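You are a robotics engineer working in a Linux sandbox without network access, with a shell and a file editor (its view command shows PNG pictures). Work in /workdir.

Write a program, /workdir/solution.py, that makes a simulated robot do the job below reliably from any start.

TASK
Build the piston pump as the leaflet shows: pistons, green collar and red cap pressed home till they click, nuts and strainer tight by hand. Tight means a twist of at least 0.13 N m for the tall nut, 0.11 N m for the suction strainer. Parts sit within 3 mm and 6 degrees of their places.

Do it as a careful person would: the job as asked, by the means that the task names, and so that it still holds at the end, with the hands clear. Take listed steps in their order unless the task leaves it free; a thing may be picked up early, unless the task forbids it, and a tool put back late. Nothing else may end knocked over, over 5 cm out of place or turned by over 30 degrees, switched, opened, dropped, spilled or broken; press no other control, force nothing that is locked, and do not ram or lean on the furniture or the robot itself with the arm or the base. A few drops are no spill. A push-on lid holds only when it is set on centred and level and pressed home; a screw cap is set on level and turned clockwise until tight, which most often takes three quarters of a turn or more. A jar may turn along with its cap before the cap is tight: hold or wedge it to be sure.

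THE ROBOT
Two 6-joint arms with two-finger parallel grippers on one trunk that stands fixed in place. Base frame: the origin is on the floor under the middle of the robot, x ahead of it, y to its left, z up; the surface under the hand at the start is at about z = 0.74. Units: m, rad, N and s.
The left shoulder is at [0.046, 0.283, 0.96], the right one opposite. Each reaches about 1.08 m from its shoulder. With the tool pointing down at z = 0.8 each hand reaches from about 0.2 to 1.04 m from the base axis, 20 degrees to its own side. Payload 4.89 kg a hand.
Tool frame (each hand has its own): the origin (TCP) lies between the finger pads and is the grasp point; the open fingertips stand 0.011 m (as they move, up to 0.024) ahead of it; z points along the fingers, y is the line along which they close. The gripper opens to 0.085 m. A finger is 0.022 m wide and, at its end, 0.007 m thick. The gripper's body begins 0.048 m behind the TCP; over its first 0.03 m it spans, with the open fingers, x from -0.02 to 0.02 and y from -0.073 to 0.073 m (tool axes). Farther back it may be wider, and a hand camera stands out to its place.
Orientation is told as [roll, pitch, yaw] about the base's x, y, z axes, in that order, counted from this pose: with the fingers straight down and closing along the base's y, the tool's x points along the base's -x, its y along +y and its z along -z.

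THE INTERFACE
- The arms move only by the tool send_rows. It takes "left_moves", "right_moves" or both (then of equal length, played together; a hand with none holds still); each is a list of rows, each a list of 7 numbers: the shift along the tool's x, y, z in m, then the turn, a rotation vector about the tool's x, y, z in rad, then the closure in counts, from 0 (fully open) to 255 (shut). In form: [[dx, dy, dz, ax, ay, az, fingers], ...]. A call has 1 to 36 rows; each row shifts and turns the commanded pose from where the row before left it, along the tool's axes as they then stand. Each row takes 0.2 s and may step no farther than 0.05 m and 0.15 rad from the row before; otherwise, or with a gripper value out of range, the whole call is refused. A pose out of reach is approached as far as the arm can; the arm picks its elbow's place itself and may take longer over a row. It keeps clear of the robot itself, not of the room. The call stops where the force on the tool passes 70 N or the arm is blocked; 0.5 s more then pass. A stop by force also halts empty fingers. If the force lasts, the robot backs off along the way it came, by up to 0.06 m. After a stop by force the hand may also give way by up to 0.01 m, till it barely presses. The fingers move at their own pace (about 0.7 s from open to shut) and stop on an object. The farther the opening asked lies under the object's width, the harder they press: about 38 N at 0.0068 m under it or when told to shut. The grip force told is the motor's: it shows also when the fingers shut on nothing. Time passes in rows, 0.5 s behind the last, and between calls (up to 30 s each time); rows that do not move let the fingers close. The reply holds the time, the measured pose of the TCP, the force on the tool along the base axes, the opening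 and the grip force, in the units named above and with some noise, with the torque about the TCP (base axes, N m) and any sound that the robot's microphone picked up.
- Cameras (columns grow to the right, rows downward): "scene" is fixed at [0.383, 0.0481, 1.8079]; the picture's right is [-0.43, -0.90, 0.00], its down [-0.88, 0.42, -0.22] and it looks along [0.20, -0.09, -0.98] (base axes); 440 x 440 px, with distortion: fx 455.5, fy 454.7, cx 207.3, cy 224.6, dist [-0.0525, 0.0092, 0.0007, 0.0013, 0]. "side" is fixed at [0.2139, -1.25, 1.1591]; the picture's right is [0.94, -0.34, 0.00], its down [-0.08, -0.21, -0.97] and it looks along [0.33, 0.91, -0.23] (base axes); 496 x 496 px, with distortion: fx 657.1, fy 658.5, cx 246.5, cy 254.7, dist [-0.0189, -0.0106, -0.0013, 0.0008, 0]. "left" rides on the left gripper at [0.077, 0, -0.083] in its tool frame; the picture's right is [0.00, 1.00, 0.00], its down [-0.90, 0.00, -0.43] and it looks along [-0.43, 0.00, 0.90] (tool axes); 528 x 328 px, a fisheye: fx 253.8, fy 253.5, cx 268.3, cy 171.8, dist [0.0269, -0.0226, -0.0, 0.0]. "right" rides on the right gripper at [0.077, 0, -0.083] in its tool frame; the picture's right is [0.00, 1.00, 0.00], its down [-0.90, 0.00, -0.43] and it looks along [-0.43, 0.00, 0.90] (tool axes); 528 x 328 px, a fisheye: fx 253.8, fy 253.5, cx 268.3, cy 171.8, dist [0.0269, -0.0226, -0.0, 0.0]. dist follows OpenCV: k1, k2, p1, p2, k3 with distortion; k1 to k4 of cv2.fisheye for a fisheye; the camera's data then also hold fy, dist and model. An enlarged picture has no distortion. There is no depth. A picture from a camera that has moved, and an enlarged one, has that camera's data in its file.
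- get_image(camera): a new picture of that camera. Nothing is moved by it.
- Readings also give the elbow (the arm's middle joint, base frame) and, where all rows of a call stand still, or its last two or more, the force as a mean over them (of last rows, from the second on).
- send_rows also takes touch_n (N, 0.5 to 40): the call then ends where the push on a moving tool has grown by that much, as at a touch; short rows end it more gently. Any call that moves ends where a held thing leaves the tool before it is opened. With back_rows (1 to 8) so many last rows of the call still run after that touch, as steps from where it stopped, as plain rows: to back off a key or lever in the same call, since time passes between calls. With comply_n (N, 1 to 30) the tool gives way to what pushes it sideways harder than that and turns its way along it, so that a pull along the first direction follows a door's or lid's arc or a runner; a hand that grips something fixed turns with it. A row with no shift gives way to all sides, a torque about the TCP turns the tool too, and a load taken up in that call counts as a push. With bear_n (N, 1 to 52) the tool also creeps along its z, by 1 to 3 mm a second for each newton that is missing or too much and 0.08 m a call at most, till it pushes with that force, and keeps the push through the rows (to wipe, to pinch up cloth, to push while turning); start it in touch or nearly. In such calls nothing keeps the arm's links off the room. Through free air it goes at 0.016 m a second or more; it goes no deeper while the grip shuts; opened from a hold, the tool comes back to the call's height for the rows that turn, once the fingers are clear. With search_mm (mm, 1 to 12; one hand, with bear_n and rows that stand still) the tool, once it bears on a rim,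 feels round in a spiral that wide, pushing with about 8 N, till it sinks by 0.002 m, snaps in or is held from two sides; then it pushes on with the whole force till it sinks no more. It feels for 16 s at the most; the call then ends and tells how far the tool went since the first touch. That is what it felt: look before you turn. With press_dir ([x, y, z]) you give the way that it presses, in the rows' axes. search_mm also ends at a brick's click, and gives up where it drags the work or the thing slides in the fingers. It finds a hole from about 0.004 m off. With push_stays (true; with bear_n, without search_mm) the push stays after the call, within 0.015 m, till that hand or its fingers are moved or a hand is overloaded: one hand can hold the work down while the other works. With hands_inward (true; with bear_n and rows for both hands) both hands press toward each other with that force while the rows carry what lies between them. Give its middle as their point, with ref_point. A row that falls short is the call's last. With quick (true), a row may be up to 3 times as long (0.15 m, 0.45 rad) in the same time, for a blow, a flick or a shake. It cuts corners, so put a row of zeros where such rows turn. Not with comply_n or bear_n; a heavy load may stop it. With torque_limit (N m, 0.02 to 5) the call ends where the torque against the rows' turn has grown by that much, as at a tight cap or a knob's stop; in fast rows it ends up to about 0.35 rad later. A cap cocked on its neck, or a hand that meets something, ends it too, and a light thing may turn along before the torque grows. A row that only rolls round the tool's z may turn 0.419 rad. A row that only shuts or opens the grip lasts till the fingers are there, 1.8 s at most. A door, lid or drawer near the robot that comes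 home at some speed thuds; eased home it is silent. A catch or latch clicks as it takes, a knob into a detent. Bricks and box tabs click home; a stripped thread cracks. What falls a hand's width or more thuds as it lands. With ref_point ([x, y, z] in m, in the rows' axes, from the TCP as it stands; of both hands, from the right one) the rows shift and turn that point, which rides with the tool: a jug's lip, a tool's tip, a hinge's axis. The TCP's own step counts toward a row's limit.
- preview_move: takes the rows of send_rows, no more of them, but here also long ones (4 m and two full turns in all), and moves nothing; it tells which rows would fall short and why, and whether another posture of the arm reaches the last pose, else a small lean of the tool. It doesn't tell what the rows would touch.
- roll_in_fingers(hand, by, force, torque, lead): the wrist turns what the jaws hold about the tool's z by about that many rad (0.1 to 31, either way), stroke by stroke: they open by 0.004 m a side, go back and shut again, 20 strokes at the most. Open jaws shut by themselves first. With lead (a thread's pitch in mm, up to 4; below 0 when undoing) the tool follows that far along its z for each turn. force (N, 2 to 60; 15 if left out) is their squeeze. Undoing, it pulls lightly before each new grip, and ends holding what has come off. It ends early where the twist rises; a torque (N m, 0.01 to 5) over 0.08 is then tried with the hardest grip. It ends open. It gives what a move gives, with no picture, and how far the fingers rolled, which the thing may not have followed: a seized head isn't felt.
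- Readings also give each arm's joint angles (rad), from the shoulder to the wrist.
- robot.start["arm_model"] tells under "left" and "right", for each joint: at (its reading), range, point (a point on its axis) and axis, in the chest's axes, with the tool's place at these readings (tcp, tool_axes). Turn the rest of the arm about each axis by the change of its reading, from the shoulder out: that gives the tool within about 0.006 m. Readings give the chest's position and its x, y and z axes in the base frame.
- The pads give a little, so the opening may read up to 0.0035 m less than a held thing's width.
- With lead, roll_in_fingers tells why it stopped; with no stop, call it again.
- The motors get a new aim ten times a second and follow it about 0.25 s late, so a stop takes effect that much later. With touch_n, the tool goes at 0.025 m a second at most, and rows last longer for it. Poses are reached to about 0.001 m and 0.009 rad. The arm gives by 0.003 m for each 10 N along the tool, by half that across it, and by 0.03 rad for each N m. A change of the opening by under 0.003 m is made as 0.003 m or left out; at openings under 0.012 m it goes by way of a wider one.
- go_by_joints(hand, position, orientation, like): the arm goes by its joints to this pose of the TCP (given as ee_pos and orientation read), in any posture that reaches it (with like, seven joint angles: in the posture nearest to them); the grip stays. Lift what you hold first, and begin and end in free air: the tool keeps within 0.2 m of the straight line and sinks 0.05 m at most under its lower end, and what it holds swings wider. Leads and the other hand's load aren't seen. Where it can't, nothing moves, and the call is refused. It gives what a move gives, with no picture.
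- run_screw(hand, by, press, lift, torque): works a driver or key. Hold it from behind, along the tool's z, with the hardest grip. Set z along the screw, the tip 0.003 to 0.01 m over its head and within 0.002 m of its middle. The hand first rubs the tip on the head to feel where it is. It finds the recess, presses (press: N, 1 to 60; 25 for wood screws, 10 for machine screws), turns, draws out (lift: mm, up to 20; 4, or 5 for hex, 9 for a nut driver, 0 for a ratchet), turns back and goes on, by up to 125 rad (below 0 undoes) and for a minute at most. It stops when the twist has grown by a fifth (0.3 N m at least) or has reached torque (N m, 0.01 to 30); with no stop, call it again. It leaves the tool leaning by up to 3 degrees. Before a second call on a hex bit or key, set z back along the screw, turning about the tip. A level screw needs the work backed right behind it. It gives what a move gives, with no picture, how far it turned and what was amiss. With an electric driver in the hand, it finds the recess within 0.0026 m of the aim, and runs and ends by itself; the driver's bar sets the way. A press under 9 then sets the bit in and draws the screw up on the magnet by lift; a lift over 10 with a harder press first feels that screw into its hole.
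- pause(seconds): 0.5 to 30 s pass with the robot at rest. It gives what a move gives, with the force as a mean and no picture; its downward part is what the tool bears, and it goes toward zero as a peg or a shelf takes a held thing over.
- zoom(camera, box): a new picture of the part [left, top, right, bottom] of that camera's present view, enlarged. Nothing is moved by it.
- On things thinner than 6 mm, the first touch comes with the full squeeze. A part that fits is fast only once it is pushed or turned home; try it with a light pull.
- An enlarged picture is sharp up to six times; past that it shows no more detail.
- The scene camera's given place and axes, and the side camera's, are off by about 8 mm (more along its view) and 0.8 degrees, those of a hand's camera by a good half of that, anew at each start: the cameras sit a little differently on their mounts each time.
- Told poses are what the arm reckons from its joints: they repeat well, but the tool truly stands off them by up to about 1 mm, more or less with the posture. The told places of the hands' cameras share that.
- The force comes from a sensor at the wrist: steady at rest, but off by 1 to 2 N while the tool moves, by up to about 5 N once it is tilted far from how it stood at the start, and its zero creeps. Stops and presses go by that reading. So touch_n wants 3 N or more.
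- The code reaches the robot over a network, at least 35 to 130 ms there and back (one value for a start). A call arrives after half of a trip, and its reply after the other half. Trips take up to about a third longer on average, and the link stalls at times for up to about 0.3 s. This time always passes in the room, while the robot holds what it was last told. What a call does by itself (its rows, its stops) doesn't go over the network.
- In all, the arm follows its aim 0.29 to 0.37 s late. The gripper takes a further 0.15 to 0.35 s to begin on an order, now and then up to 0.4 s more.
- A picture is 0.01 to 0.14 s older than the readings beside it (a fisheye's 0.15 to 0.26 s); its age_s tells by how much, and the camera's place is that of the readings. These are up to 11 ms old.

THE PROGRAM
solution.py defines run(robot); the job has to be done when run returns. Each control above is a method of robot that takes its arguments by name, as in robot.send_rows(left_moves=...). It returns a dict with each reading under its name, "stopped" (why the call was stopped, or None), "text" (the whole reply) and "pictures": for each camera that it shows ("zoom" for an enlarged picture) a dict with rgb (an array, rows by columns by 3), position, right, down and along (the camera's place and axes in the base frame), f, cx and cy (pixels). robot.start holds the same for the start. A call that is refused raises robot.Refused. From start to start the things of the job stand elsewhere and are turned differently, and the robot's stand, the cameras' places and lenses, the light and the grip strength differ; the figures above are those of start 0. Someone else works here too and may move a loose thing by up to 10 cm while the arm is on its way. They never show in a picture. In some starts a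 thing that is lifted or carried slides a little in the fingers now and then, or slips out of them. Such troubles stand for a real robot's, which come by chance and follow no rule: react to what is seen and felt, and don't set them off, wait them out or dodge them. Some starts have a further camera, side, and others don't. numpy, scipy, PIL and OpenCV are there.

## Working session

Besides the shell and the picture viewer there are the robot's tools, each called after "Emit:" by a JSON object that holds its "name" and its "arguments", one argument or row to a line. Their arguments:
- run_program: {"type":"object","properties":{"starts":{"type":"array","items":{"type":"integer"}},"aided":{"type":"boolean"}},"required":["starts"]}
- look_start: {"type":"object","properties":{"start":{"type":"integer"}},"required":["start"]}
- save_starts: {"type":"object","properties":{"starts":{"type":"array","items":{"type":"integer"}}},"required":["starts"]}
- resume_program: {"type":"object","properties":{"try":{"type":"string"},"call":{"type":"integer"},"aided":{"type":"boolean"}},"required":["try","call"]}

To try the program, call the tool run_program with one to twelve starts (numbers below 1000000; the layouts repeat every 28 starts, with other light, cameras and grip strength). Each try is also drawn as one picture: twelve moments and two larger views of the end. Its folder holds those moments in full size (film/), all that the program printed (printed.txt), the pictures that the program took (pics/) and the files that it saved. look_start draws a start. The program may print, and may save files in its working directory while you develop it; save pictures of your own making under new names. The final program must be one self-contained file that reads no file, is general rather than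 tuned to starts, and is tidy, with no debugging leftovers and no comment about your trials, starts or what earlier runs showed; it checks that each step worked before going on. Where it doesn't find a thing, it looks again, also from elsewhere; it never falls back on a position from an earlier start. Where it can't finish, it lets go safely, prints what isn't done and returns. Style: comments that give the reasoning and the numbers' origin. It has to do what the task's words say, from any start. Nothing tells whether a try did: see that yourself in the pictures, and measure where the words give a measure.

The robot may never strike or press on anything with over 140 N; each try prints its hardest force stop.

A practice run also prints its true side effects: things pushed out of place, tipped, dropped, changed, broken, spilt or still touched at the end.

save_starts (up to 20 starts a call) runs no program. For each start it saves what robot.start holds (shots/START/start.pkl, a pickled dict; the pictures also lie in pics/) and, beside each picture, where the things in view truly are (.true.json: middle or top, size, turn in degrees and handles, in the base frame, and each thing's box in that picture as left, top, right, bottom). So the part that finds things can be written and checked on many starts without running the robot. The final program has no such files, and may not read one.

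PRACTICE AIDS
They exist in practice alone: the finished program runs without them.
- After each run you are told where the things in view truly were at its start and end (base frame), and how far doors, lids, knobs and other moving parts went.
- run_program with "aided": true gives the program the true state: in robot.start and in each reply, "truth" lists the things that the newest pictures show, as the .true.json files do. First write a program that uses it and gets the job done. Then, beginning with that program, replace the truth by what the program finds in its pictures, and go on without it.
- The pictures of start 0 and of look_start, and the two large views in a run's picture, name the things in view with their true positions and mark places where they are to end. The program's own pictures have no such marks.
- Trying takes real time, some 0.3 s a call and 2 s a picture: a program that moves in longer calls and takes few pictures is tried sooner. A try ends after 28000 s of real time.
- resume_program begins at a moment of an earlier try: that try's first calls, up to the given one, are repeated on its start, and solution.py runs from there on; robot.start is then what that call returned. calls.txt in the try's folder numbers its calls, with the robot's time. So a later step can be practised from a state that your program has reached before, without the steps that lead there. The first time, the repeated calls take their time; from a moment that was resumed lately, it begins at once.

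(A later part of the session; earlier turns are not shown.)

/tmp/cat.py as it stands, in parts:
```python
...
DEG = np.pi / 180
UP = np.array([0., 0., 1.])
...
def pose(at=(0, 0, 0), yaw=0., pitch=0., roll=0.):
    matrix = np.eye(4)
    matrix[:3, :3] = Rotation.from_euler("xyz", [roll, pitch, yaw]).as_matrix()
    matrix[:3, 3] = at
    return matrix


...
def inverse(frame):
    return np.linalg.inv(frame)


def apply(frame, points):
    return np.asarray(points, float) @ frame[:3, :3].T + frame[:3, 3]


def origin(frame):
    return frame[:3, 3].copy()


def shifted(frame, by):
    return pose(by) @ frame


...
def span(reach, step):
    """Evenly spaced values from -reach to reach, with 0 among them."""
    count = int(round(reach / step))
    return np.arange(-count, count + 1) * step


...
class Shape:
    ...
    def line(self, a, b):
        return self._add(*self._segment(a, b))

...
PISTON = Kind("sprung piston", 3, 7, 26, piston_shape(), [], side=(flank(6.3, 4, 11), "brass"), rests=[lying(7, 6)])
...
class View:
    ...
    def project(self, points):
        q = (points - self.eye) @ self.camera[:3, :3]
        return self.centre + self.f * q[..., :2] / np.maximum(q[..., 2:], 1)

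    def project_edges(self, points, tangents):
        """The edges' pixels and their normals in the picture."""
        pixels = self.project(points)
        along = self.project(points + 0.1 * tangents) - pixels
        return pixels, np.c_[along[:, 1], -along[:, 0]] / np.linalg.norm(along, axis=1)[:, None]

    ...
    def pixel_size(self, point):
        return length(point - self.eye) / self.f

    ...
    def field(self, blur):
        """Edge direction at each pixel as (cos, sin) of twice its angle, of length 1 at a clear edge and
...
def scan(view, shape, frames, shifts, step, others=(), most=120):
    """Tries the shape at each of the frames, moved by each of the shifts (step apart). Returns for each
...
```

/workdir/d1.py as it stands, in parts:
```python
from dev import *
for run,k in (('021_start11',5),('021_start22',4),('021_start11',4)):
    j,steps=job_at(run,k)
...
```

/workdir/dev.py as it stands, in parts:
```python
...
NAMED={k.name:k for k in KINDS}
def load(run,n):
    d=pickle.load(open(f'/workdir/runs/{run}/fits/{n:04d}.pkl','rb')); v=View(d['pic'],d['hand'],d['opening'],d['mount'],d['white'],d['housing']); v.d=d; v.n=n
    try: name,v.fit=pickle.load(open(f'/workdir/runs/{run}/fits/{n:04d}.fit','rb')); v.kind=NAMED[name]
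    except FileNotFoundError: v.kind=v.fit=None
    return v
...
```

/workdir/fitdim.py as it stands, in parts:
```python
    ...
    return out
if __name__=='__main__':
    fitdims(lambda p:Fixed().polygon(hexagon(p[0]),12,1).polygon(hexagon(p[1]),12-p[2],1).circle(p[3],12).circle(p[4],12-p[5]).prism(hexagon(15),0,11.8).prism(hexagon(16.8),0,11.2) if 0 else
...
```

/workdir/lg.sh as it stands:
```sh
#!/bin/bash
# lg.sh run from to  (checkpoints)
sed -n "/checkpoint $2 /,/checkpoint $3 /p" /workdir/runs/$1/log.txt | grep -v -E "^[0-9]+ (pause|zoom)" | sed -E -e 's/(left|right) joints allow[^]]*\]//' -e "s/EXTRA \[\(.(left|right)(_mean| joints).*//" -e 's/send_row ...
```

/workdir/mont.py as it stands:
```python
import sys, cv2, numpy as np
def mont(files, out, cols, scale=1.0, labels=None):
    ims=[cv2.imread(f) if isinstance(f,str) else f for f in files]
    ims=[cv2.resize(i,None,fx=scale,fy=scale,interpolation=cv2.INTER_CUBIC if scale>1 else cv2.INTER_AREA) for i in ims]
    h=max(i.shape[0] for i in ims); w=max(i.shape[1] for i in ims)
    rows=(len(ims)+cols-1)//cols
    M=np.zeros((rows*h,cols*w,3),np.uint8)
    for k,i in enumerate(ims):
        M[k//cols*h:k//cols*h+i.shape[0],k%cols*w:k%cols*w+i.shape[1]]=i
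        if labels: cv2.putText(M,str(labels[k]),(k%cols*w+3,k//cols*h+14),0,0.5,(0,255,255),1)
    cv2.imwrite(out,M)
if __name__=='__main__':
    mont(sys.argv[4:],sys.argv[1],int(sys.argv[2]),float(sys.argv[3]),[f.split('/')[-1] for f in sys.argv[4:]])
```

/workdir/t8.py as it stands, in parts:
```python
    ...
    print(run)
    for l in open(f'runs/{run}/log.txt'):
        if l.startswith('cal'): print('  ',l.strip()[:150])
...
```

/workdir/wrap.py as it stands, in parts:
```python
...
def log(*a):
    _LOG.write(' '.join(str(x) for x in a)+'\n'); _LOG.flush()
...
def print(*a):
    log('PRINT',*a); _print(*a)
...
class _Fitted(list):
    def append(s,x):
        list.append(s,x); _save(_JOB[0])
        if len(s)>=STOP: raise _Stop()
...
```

```bash
cd /workdir && W=220 ./lg.sh 022_start11 4 6 | sed -e 's/EXTRA.*//' -e 's/stopped in row/row/' -e 's/ err\[[^]]*\]//' | grep -v survey | cut -c1-190
```

```text
==== checkpoint 4 call 183 real 282s
184 right=8 c=255 | t318 at[-26.7 0.5 167.8 0.2 -0.1 -0.] F[1.3 -0.6 0.5] Tq[0.08 0.16 -0.01] w0.0 f25.2 
185 right=1 c=0 | t320 at[-26.7 0.3 168.1 0.2 -0.1 -0.] F[1.2 -0.5 0.6] Tq[0.06 0.16 -0.02] w84.8 f0.0 
 housing moved [0.01 -0.03 0.05]
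 <plan> ('sprung piston', 'right', array([-0.16, -17. , 0.]), None)
188 right=10 c=0 | t324 at[110.1 232.9 181.9 0.2 -0.1 -0.1] F[0.3 0.1 0.7] Tq[-0.02 0. 0.] w84.8 f0.0 
 fit@190 piston rack scan 0.83 q 0.93 in housing [107.1 235.4 -0. -0. -0. -0.] in hand [-3.2 2.5 -181.8 -0.2 0.1 -0.]
 <plan> ('sprung piston', 'right', array([-0.12, -17. , -0.]), None)
191 right=1 c=189 | t328 at[110. 232.8 181.8 -0. -0.1 -0.] F[0.3 0.2 0.9] Tq[-0.05 0.02 -0.02] w22.1 f0.1 
192 right=7 c=189 | t330 at[72.7 189.4 52.3 -0.2 -17.1 -0.] F[0.2 0.2 1.4] Tq[-0.03 0.06 0.] w22.1 f0.1 
193 right=1 c=189 | t331 at[72.7 189.4 52.1 -0.2 -17. -0.] F[0.2 -0.3 1.2] Tq[0.03 0.06 0.02] w22.1 f0.1 
194 right=6 touch_n=5.0 c=189 | t333 at[77.7 189.6 35. -0.2 -17. -0.] F[-0.3 -0.3 0.9] Tq[0.06 -0.03 0.01] w22.1 f0.1 
195 right=1 c=255 | t334 at[77.7 189.5 34.9 -0.2 -17. -0.] F[-0.4 -0.9 0.9] Tq[0.07 -0.03 0.02] w13.9 f30.7 
196 right=6 touch_n=10 c=255 | t336 at[61.2 189.7 34.9 -0.2 -17. -0.] F[0.3 0.5 0.6] Tq[-0.05 0.02 -0.04] w13.9 f30.7 
 <grasp> ('sprung piston', array([3.49, 0.03, -20.09, 179.96, 75.98, 179.8]))
197 right=13 c=255 | t340 at[-2. -0.2 92.2 -0.4 -14. 0.2] F[-0.3 -0.2 0.6] Tq[0.07 -0.02 0.01] w13.9 f30.8 
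 fit@199 sprung piston scan 0.45 q 0.50 in housing [1.1 -0.8 79.1 178.2 83. 178.4] in hand [-0.1 -0.7 -13.5 180. 69. 179.8]
 <measure> [3.49 0.03 -20.09 179.96 75.98 179.8]
200 right=1 c=255 | t342 at[-2.1 -0.2 67.5 -0.6 -14. 0.2] F[0.2 -0.4 1.4] Tq[0.06 0.03 0.04] w13.9 f30.9 
201 right=12 touch_n=7 c=255 | t345 at[13.7 -0. 66.4 0.1 -13.8 0.2] F[-3.8 -0.2 1.6] Tq[0.07 -0.02 0.04] w13.9 f30.8 
 <insert> ('sprung piston', 1.0)
202 right=1 c=192 | t347 at[14.4 0.2 66.4 0.1 -13.8 0.2] F[-0.6 0. 0.3] Tq[-0.02 -0.11 -0.02] w20.8 f0.0 
203 right=1 c=192 | t348 at[11.1 0.3 82.7 0.1 -13.8 0.2] F[-0.4 0. -0.2] Tq[0.01 -0.06 0.] w20.8 f0.1 
204 right=2 c=192 | t349 at[6.8 0.1 85.2 0.2 -4.8 -0.1] F[0.3 -0.3 0.5] Tq[0.04 0.04 -0.03] w20.8 f0.0 
205 right=1 c=255 | t350 at[6.5 -0. 85.2 0.2 -4.8 -0.1] F[0.2 -0.4 0.5] Tq[0.04 0.03 -0.03] w0.0 f25.7 
206 right=7 touch_n=5.0 c=255 | t352 at[6.6 -0.1 67.5 0.2 -4.8 -0.1] F[0.1 -0.6 0.8] Tq[0.07 0. -0.02] w0.0 f25.1 
207 right=14 touch_n=25 c=255 | t355 at[11.5 0.2 68. 0.2 -4.1 -0.1] F[-5.3 -2.6 3.] Tq[0.02 0.14 -0.03] w0.0 f20.6 || heard: snap / row 11: TOUCH 
208 right=1 c=255 | t356 at[7.6 0.3 66.2 -0.4 -5.7 0.3] F[0.3 -0.3 0.8] Tq[0.08 0.02 -0.01] w0.0 f25.3 
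 <tamp> ('sprung piston', -0.2, 'snap')
==== checkpoint 5 call 208 real 328s
209 right=5 c=255 | t358 at[-27.1 0.1 167.5 -0. -0.5 -0.3] F[0.8 -0.4 0.5] Tq[0.08 0.09 -0.02] w0.0 f25.1 
210 right=1 c=0 | t359 at[-27.1 0.1 167.3 -0. -0.4 -0.3] F[0.6 -0.5 0.5] Tq[0.09 0.07 -0.02] w85.2 f0.0 
 housing moved [0.17 0.15 -0.05]
 <plan> ('sprung piston', 'right', array([-0.12, -17. , -0.]), None)
213 right=10 c=0 | t364 at[105.2 236.2 181.7 0. -0.2 -0.] F[0.4 -0.5 0.1] Tq[0.08 0.05 -0.01] w85.2 f0.1 
 fit@215 piston rack scan 0.89 q 0.96 in housing [106.9 235. -0. 0. -0. -0.] in hand [0.9 -1. -181.8 0. 0.2 0.]
 <plan> ('sprung piston', 'right', array([-0.1, -17. , -0.]), None)
216 right=1 c=189 | t367 at[105.2 236. 181.8 0. -0.1 -0.] F[-0.2 -1. 0.3] Tq[0.15 -0.04 0.] w22.1 f0.0 
217 right=6 c=189 | t369 at[72.4 234.6 51.7 0. -16.8 0.2] F[-0.1 -0.3 0.8] Tq[0.07 -0.02 0.01] w22.1 f0.0 
218 right=1 c=189 | t370 at[72.5 234.6 51.7 0.1 -16.8 0.2] F[-0.1 -0.3 0.9] Tq[0.07 -0.01 0.02] w22.1 f0.1 
219 right=6 touch_n=5.0 c=189 | t372 at[77.6 234.8 34.4 0.2 -16.9 -0.3] F[-0.6 0.5 0.] Tq[-0.05 -0.11 -0.01] w22.1 f0.0 
220 right=1 c=255 | t373 at[77.6 234.7 34.4 0.2 -16.9 -0.3] F[-0.3 0.5 0.2] Tq[-0.06 -0.07 -0.01] w13.9 f31.0 
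221 right=6 touch_n=10 c=255 | t375 at[60.4 234.8 33.9 0.2 -16.9 -0.3] F[-0.1 -0.1 0.4] Tq[0.03 -0.03 -0.02] w13.9 f30.8 
 <grasp> ('sprung piston', array([3.64, 0.06, -19.49, 178.89, 76.1 , 179.07]))
222 right=29 c=255 | t381 at[1.6 -2.5 91.7 120.3 -14. -0.] F[0.8 0.6 0.4] Tq[-0.14 0.07 0.04] w13.9 f30.8 
 fit@224 sprung piston scan 0.46 q 0.60 in housing [-2. 2.5 77.4 -63. 85.4 176.8] in hand [2.4 0.6 -15.4 179.1 71.4 179.4]
 <measure> [2.43 0.58 -15.38 179.15 71.38 179.36]
225 right=1 c=255 | t384 at[1.8 -1.2 65.2 120.4 -18.7 -0.2] F[-0.9 0.7 8.8] Tq[-0.19 0.19 0.05] w13.9 f30.9 
226 right=1 c=255 | t385 at[1.8 -1.2 65.2 120.4 -18.7 -0.2] F[-0.7 -0.1 9.] Tq[-0.18 0.18 0.04] w13.9 f30.6 
227 right=1 c=255 | t386 at[1.8 -1.1 65.1 120.4 -18.5 -0.3] F[0.9 -1.8 11.8] Tq[-0.25 0.12 0.02] w13.9 f31.5 
228 right=12 touch_n=7 c=255 | t387 at[1.4 -0.6 65.4 120.4 -18.4 -0.2] F[0.9 1.1 1.9] Tq[-0.12 0.19 0.06] w13.9 f31.2 || row 4: TOUCH 
229 right=1 c=255 | t388 at[1.5 -0.8 65.3 120.4 -18.3 -0.2] F[-1.7 0.2 11.5] Tq[-0.18 0.2 0.04] w13.9 f30.7 
 fit@231 sprung piston scan 0.30 q 0.21 in housing [3.4 -1.1 47.1 -60.5 80.6 179.5] in hand [-6.9 -1.4 -16.9 179.4 62.3 179.7]
 <measure> [2.43 0.58 -15.38 179.15 71.38 179.36]
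232 right=1 c=255 | t390 at[1.6 -1.1 65.3 120.1 -18.8 -0.4] F[-0.8 -0.1 17.9] Tq[-0.17 0.25 0.14] w13.9 f30.5 
233 right=1 c=255 | t391 at[1.6 -1.1 65.3 120.1 -18.8 -0.4] F[-1.5 0.8 21.4] Tq[-0.23 0.37 0.06] w13.9 f31.3 
234 right=1 c=255 | t392 at[1.6 -1. 65.2 120.1 -18.7 -0.4] F[-3. -2.4 27.3] Tq[-0.31 0.35 0.04] w13.9 f30.6 
235 right=12 touch_n=7 c=255 | t393 at[1.4 -0.5 65.4 120.1 -18.2 -0.3] F[1.2 1.1 1.8] Tq[-0.08 0.18 0.07] w13.9 f30.9 || row 4: TOUCH 
236 right=1 c=255 | t394 at[1.6 -0.9 65.3 120.1 -18.7 -0.4] F[-0.8 0.4 9.7] Tq[-0.12 0.25 0.07] w13.9 f31.2 
 fit@238 sprung piston scan 0.23 NONE paint 0.00 in housing [-6.6 8.2 53.3 118. 86.9 -1.8] in hand [7.4 2.7 -15.2 179. 74.4 179.2]
 <measure> [2.43 0.58 -15.38 179.15 71.38 179.36]
239 right=1 c=255 | t396 at[1.6 -0.8 65.3 120.4 -18.7 -0.4] F[-0.6 0.6 17.] Tq[-0.14 0.24 -0.08] w13.9 f30.6 
240 right=1 c=255 | t397 at[1.6 -0.8 65.3 120.4 -18.7 -0.4] F[-2.1 0.2 22.7] Tq[-0.21 0.31 -0.04] w13.9 f30.8 
241 right=1 c=255 | t398 at[1.6 -0.8 65.3 120.5 -18.8 -0.4] F[-3.4 -0.3 27.3] Tq[-0.17 0.32 -0.07] w13.9 f30.5 
242 right=12 touch_n=7 c=255 | t400 at[1.5 -0.6 65.5 120.5 -18.5 -0.4] F[1.3 0.8 1.8] Tq[-0.1 0.15 0.03] w13.9 f30.1 || row 4: TOUCH 
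243 right=1 c=255 | t401 at[1.5 -0.6 65.3 120.4 -18.5 -0.3] F[-0.6 0.5 9.8] Tq[-0.15 0.23 0.02] w13.9 f31.4 
PRINT Attempt 1: the sprung piston does not go into its place.
244 right=3 c=255 | t402 at[1.5 -0.6 65.3 120.4 -18.5 -0.3] F[-1.1 0.2 10.] Tq[-0.13 0.22 -0.01] w13.9 f30.6 
245 right=1 c=255 | t403 at[1.5 -0.6 65.3 120.1 -18.5 -0.4] F[-0.1 0.4 17.4] Tq[-0.18 0.2 0.1] w13.9 f30.6 
246 right=25 c=255 | t409 at[-149. 0.5 36. 30.2 -12.7 -0.2] F[0.5 -0.1 0.6] Tq[0.01 0.05 0.01] w13.9 f31.2 
247 right=8 touch_n=5.0 c=255 | t410 at[-148.6 0.8 26. 30.2 -12.6 -0.2] F[0.7 0.2 0.8] Tq[-0.01 0.05 0.] w13.9 f30.7 || row 6: TOUCH 
248 right=1 c=192 | t412 at[-148.6 0.8 26. 30.1 -12.7 -0.2] F[0.3 -0.2 0.6] Tq[0.02 0.03 0.01] w20.8 f0.1 
249 right=1 c=192 | t413 at[-153.5 -1.6 47. 30.1 -12.7 -0.2] F[0.3 0.1 0.3] Tq[0. 0.01 -0.01] w20.8 f0.1 
250 right=11 c=192 | t416 at[-25. 1. 167.5 0.1 -0. -0.2] F[0.3 -0.1 0.7] Tq[0. 0.03 -0.03] w20.8 f0.0 
251 right=1 c=0 | t418 at[-25.1 0.7 167.4 0.1 -0.1 -0.2] F[0.3 -0.1 0.7] Tq[0.02 0.03 -0.02] w84.8 f0.1 
 housing moved [0.12 -0.06 0.01]
 fit@255 sprung piston scan 0.51 NONE paint 0.00 in housing [-11. 16.8 48. 0. 90. -120.] in hand [13.9 16.4 -119.4 123.7 89.8 3.8]
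 <on_its_guide> None
256 right=6 c=0 | t422 at[-6.4 -0.2 320.2 0.1 -0.1 -0.2] F[0.7 0. -0.2] Tq[-0.03 0.1 -0.02] w84.8 f0.1 
 <plan> ('sprung piston', 'right', array([30., -8., 0.]), None)
259 right=10 c=0 | t427 at[-132.8 10.3 94.4 30.2 0.1 -0.] F[0.6 0.6 0.8] Tq[-0.06 0.07 -0.01] w84.8 f0.1 
 fit@261 sprung piston scan 0.44 q 0.34 in housing [-142.7 5.4 7. -146.2 84. -180.] in hand [-11. 0.8 -87. -176.3 84. 180.]
262 right=11 c=0 | t431 at[-123.4 10.7 151.7 0.2 15.3 0.3] F[1.2 0.4 0.5] Tq[-0.08 0.13 -0.03] w84.8 f0.1 
 fit@264 sprung piston scan 0.34 q 0.38 in housing [-142.4 4.8 7. -147.8 84. -180.] in hand [19.8 -6.4 -144.5 -18.8 79.2 -50.3]
265 right=6 c=0 | t435 at[-140. 10.1 320.8 0.1 -0. -0.] F[0.3 -0.2 -0.1] Tq[0.02 0.02 -0.03] w84.8 f0.0 
 <plan> ('sprung piston', 'right', array([-0.1, -17. , -0.]), None)
268 right=13 c=0 | t440 at[105.7 235.7 182. 0.1 0.1 -0.] F[0. -0.1 0.3] Tq[0.01 -0.02 -0.04] w84.8 f0.2 
 fit@270 piston rack scan 0.89 q 0.95 in housing [106.9 235.1 -0. -0. -0. -0.] in hand [1.1 -0.4 -182.2 -0.1 0. 0.]
 <plan> ('sprung piston', 'right', array([-0.12, -17. , 0.]), None)
271 right=1 c=189 | t443 at[105.8 235.5 182.2 0.1 -0. -0.] F[0. 0. 0.5] Tq[0.01 -0.02 -0.04] w22.3 f0.0 
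272 right=6 c=189 | t445 at[72. 281.6 51.3 0.2 -16.8 -0.2] F[-0.3 -0.6 0.5] Tq[0.1 -0.06 0.01] w22.3 f0.1 
273 right=1 c=189 | t446 at[72.1 281.5 51.2 0.1 -16.8 -0.1] F[-0.4 -0.1 0.6] Tq[0.04 -0.07 -0.01] w22.3 f0.1 
274 right=6 touch_n=5.0 c=189 | t448 at[77.2 281.7 34.8 0.1 -16.8 -0.1] F[-0.4 -0.7 0.7] Tq[0.11 -0.06 0.02] w22.3 f0.1 
275 right=1 c=255 | t449 at[77.1 281.8 35. 0.1 -17.1 -0.] F[-0.3 -0.9 1.2] Tq[0.15 -0.02 0.04] w13.9 f30.9 
276 right=6 touch_n=10 c=255 | t451 at[60.7 281.4 34. 0.1 -17.1 -0.1] F[-0.1 0. 0.3] Tq[0.02 -0.01 -0.02] w13.9 f30.4 
 <grasp> ('sprung piston', array([3.89, 0.02, -19.96, 179.56, 76.21, 179.67]))
277 right=30 c=255 | t458 at[1.3 -2.3 91.5 120.1 -13.6 -0.1] F[1.5 0.2 0.3] Tq[-0.08 0.2 0.01] w13.9 f30.9 
 fit@279 sprung piston scan 0.43 q 0.49 in housing [-0.3 0.7 78.8 -60. 82.4 -179.9] in hand [0.3 -0.1 -13.2 179.7 68.8 179.8]
 <measure> [3.89 0.02 -19.96 179.56 76.21 179.67]
280 right=1 c=255 | t460 at[1.4 -2.3 66.3 120.1 -13.6 -0.1] F[1.3 0.4 0.4] Tq[-0.1 0.14 0.03] w13.9 f30.6 
281 right=12 touch_n=7 c=255 | t463 at[-6.3 11.4 66.7 120.2 -13.8 -0.1] F[1.9 -4.4 0.1] Tq[-0.09 0.09 0.09] w13.9 f30.7 
 <insert> ('sprung piston', 1.5)
282 right=1 c=192 | t465 at[-6.3 11.3 66.6 120.2 -14. -0.2] F[1. -0.1 0.2] Tq[0. 0.09 0.03] w20.8 f0.1 
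283 right=1 c=192 | t466 at[-5. 9.1 83.7 120.2 -14. -0.2] F[0.7 0.1 0.] Tq[-0.03 0.08 -0.01] w20.8 f0.2 
284 right=2 c=192 | t467 at[-2.5 5.8 86.1 120.2 -5. -0.] F[0.5 0.1 0.3] Tq[-0.02 0.08 0.] w20.8 f0.1 
285 right=1 c=255 | t469 at[-2.6 5.9 86.1 120.2 -5. -0.] F[0.6 0.2 0.5] Tq[-0.05 0.08 -0.01] w0.0 f24.7 
286 right=7 touch_n=5.0 c=255 | t471 at[-3.2 5.5 67.2 120.2 -5. -0.] F[0.7 -0.1 1.] Tq[0.01 0.04 -0.01] w0.0 f25.0 
287 right=14 touch_n=25 c=255 | t474 at[-5.1 9.5 67.7 119.9 -4. -0.1] F[2.1 -2.9 0.6] Tq[0. 0.1 0.01] w0.0 f21.0 || heard: snap / row 11: TOUCH 
288 right=1 c=255 | t475 at[-3.9 6.3 67.1 120.4 -5.9 -0.1] F[0.9 0.1 0.5] Tq[-0.04 0.1 0.] w0.0 f24.9 
 <tamp> ('sprung piston', 0.6, 'snap')
==== checkpoint 6 call 288 real 525s
```

```bash
cd /workdir && cat > d2.py <<'E'
from dev import *
ims=[]
for run,n in (('022_start11',261),('022_start11',264),('022_start11',318+2),('022_start11',199),('022_start11',224),('022_start22',170),('022_start22',195),('022_start22',221)):
    v=load(run,n); c=v.project(apply(v.fit,PISTON.middle)[None])[0]; r=int(20/v.pixel_size(origin(v.fit)))
    im=v.rgb.astype(np.uint8)[...,::-1]; crop=cv2.getRectSubPix(im,(2*r,2*r),tuple(map(float,c)))
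    ims.append(cv2.resize(crop,(480,480),interpolation=cv2.INTER_CUBIC))
cv2.imwrite('v/a.png',np.vstack([np.hstack(ims[:4]),np.hstack(ims[4:])]))
E
python d2.py
```

```text
(no output)
```

View /workdir/v/a.png

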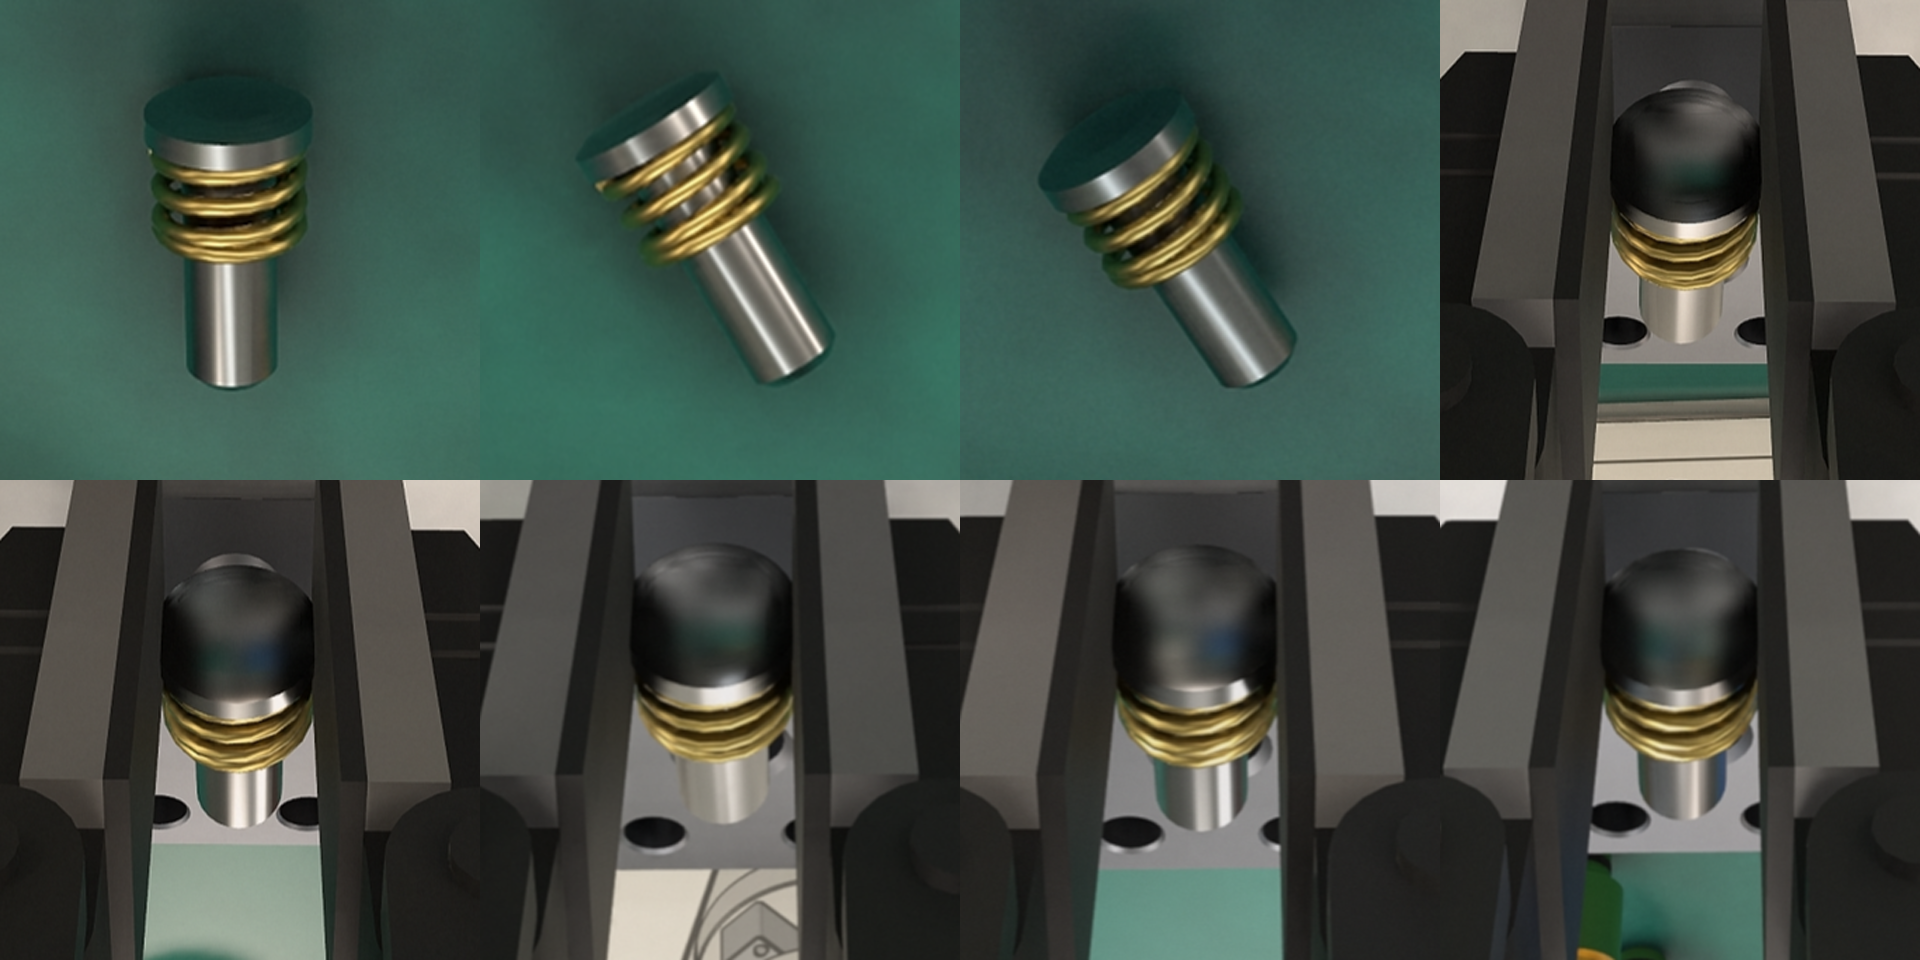

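```bash
cd /workdir && cat > held.py <<'E'
from dev import *
import re,os
def held_views(runs):
    out=[]
    for run in runs:
        g=None;last=None
        for l in open(f'runs/{run}/log.txt'):
            m=re.match(r"\s+<grasp> \('(.*)', array\(\[(.*)\]",l)
            if m: s=np.array([float(x) for x in m[2].split(',')]); g=(NAMED[m[1]],pose(s[:3],*(s[3:]*DEG))); first=True
            m=re.match(r"(\d+) zoom",l)
            if m: last=int(m[1])
            if '<measure>' in l and g and first: out.append((run,last,*g)); first=False
    return out
if __name__=='__main__':
  for run,n,kind,held in held_views(['021_start11','021_start22','022_start11','022_start22']):
    v=load(run,n); H=v.hand_pose
    def best(held,xs,zs,pitches):
        frames=[H@pose(apply(held,kind.middle))@pose(pitch=p)@pose(-apply(held,kind.middle))@held for p in pitches]
        shifts=np.array([(x,y,z) for x in xs for y in span(1.4,.7) for z in zs])@H[:3,:3].T
        sc,f=scan(v,kind.shape,frames,shifts,0.7)[0]; d=inverse(H)@f
        return sc,apply(d,kind.middle)-apply(held,kind.middle),(Rotation.from_matrix(d[:3,:3]@held[:3,:3].T).as_rotvec()/DEG)[1]
    a=best(held,span(1,.5),[0],[0]); b=best(held,span(.5,.5),np.arange(-10,1.1,.7),span(12*DEG,3*DEG))
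    up=shifted(held,UP*3); c=best(up,span(1,.5),[0],[0])
    print(run[-2:],n,f'{kind.name:16s} kept {a[0]:.2f}',a[1],f'free {b[0]:.2f}',b[1],round(b[2]),f'| if slid 3: kept {c[0]:.2f}')
E
python held.py
```

```text
11 101 main bearing     kept 0.85 [-0.5 -0.  -0. ] free 0.86 [ 0.5 -0.  -0.9] 0 | if slid 3: kept 0.51
11 125 pump element     kept 0.83 [-0.  0. -0.] free 0.82 [-0.  -0.  -0.2] 0 | if slid 3: kept 0.32
11 150 pump element     kept 0.82 [ 0.5  0.7 -0. ] free 0.80 [0.5 0.7 0.5] 0 | if slid 3: kept 0.60
11 174 pump element     kept 0.77 [-1.  0.  0.] free 0.77 [-0.5  0.  -0.9] 0 | if slid 3: kept 0.18
11 199 sprung piston    kept 0.39 [ 1. -0.  0.] free 0.39 [ 0.5 -0.   0.5] 0 | if slid 3: kept 0.31
22 73 main bearing     kept 0.87 [-0. -0. -0.] free 0.88 [ 0.5 -0.  -0.9] 0 | if slid 3: kept 0.55
22 97 pump element     kept 0.81 [ 0. -0. -0.] free 0.80 [ 0.  -0.   0.5] 0 | if slid 3: kept 0.41
22 122 pump element     kept 0.87 [-0.  -0.7 -0. ] free 0.86 [-0.5 -0.   0.5] 0 | if slid 3: kept 0.40
22 147 pump element     kept 0.81 [ 1.  0. -0.] free 0.81 [0.5 0.  0.5] 0 | if slid 3: kept 0.60
11 101 main bearing     kept 0.87 [ 0. -0.  0.] free 0.89 [ 0.5 -0.  -0.9] 0 | if slid 3: kept 0.52
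11 125 pump element     kept 0.83 [-0.  0. -0.] free 0.83 [ 0.5  0.  -0.2] 0 | if slid 3: kept 0.38
11 149 pump element     kept 0.79 [1. 0. 0.] free 0.79 [ 0.5 -0.   0.5] 0 | if slid 3: kept 0.66
11 173 pump element     kept 0.79 [-1. -0. -0.] free 0.80 [ 0.5 -0.  -1.6] 0 | if slid 3: kept 0.18
11 199 sprung piston    kept 0.44 [ 0.5  0.  -0. ] free 0.44 [0.  0.  0.5] 0 | if slid 3: kept 0.33
11 224 sprung piston    kept 0.35 [1. 0. 0.] free 0.36 [0.5 0.  0.5] 3 | if slid 3: kept 0.38
11 279 sprung piston    kept 0.32 [ 1.  0. -0.] free 0.38 [ 0.5 -0.   0.5] 3 | if slid 3: kept 0.33
22 73 main bearing     kept 0.88 [-0. -0.  0.] free 0.88 [ 0.5 -0.  -0.9] 0 | if slid 3: kept 0.54
22 97 pump element     kept 0.81 [-0. -0. -0.] free 0.81 [-0.5 -0.   0.5] 0 | if slid 3: kept 0.39
22 121 pump element     kept 0.87 [-0.  0. -0.] free 0.88 [-0.   0.  -0.2] 0 | if slid 3: kept 0.33
22 146 pump element     kept 0.78 [ 0. -0.  0.] free 0.79 [ 0.5 -0.  -0.2] 0 | if slid 3: kept 0.39
22 170 sprung piston    kept 0.38 [ 1. -0. -0.] free 0.38 [ 0.5 -0.   0.5] 6 | if slid 3: kept 0.28
22 195 sprung piston    kept 0.35 [-0. -0. -0.] free 0.45 [0.5 0.  0.5] 6 | if slid 3: kept 0.32
22 221 sprung piston    kept 0.38 [1. 0. 0.] free 0.39 [ 0.  -0.   0.5] 3 | if slid 3: kept 0.39
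22 249 camshaft         kept 0.67 [ 0.  0. -0.] free 0.71 [ 0.5 -0.  -0.9] 0 | if slid 3: kept 0.38
22 276 cam bearing      kept 0.89 [ 0.5 -0.   0. ] free 0.89 [ 0.5 -0.  -0.2] 0 | if slid 3: kept 0.76
22 300 green collar     kept 0.67 [ 0.5 -0.   0. ] free 0.67 [ 0.5  0.  -0.2] 0 | if slid 3: kept 0.47
22 324 transfer tube    kept 0.54 [-0.  -0.7  0. ] free 0.57 [ 0.5 -0.7 -0.9] 0 | if slid 3: kept 0.21
22 348 transfer tube    kept 0.54 [ 0.5 -0.7 -0. ] free 0.56 [ 0.5 -0.7 -0.9] 3 | if slid 3: kept 0.36
22 375 transfer tube    kept 0.56 [-0. -0.  0.] free 0.56 [ 0.5 -0.  -0.9] 0 | if slid 3: kept 0.26
22 401 collector ring   kept 0.85 [-1.  0.  0.] free 0.81 [-0.5  0.  -0.9] 0 | if slid 3: kept 0.53
22 441 tall nut         kept 0.57 [0.5 0.7 0. ] free 0.57 [-0.   0.7  0.5] 0 | if slid 3: kept 0.34
22 483 tall nut         kept 0.54 [0.5 0.  0. ] free 0.56 [ 0.5  0.  -0.2] 0 | if slid 3: kept 0.30
22 526 tall nut         kept 0.74 [-0.5 -0.   0. ] free 0.74 [ 0.5 -0.  -0.9] -3 | if slid 3: kept 0.50
22 563 tall nut         kept 0.81 [0. 0. 0.] free 0.81 [-0.5  0.   0.5] 0 | if slid 3: kept 0.57
22 689 red cap          kept 0.61 [ 0.5  0.7 -0. ] free 0.64 [ 0.5  0.7 -0.2] 0 | if slid 3: kept 0.39
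22 716 suction strainer kept 0.71 [-0.5 -0.  -0. ] free 0.74 [-0.5 -0.  -0.2] -3 | if slid 3: kept 0.49
```

```bash
cd /workdir && cat > d3.py <<'E'
from held import *
hv=[(load(r,n),h) for r,n,k,h in held_views(['021_start11','022_start11','022_start22']) if k is PISTON]
hv=[(v,v.hand_pose@h) for v,h in hv]
mv=[load('022_start11',n) for n in (261,264,311,314,320,323)]; mv=[(v,v.fit) for v in mv]
rs=np.arange(2.5,8.1,.25); zs=np.arange(-2,28,.25); out=[]
for group in (hv[:4],hv[4:],mv[::2],mv[1::2]):
    M=np.zeros((len(rs),len(zs)))
    for v,f in group:
        fld=v.field(0.25/v.pixel_size(origin(f))); eye=apply(inverse(f),v.eye); a=np.arctan2(eye[1],eye[0])+span(50*DEG,5*DEG)
        for i,r in enumerate(rs):
            for j,z in enumerate(zs):
                P=np.c_[r*np.cos(a),r*np.sin(a),a*0+z]; T=np.c_[-np.sin(a),np.cos(a),a*0]
                px,n=v.project_edges(apply(f,P),T@f[:3,:3].T)
                g=cv2.remap(fld,px.astype(np.float32)[None],None,cv2.INTER_LINEAR)[0]
                M[i,j]+=np.mean(g[:,0]*(n[:,0]**2-n[:,1]**2)+g[:,1]*2*n[:,0]*n[:,1])/len(group)
    im=cv2.applyColorMap(cv2.resize((np.clip(M,0,1)*255).astype(np.uint8),None,fx=12,fy=10,interpolation=0),cv2.COLORMAP_INFERNO)
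    for z in range(0,28,2): cv2.putText(im,str(z),(int((z+2)*48),12),0,.4,(255,255,255)); cv2.line(im,(int((z+2)*48+6),14),(int((z+2)*48+6),22),(255,255,255))
    for r in range(3,8): cv2.putText(im,str(r),(0,int((r-2.5)*40+9)),0,.4,(255,255,255))
    out.append(im)
cv2.imwrite('v/a.png',np.vstack(out))
E
python d3.py
```

```text
(no output)
```

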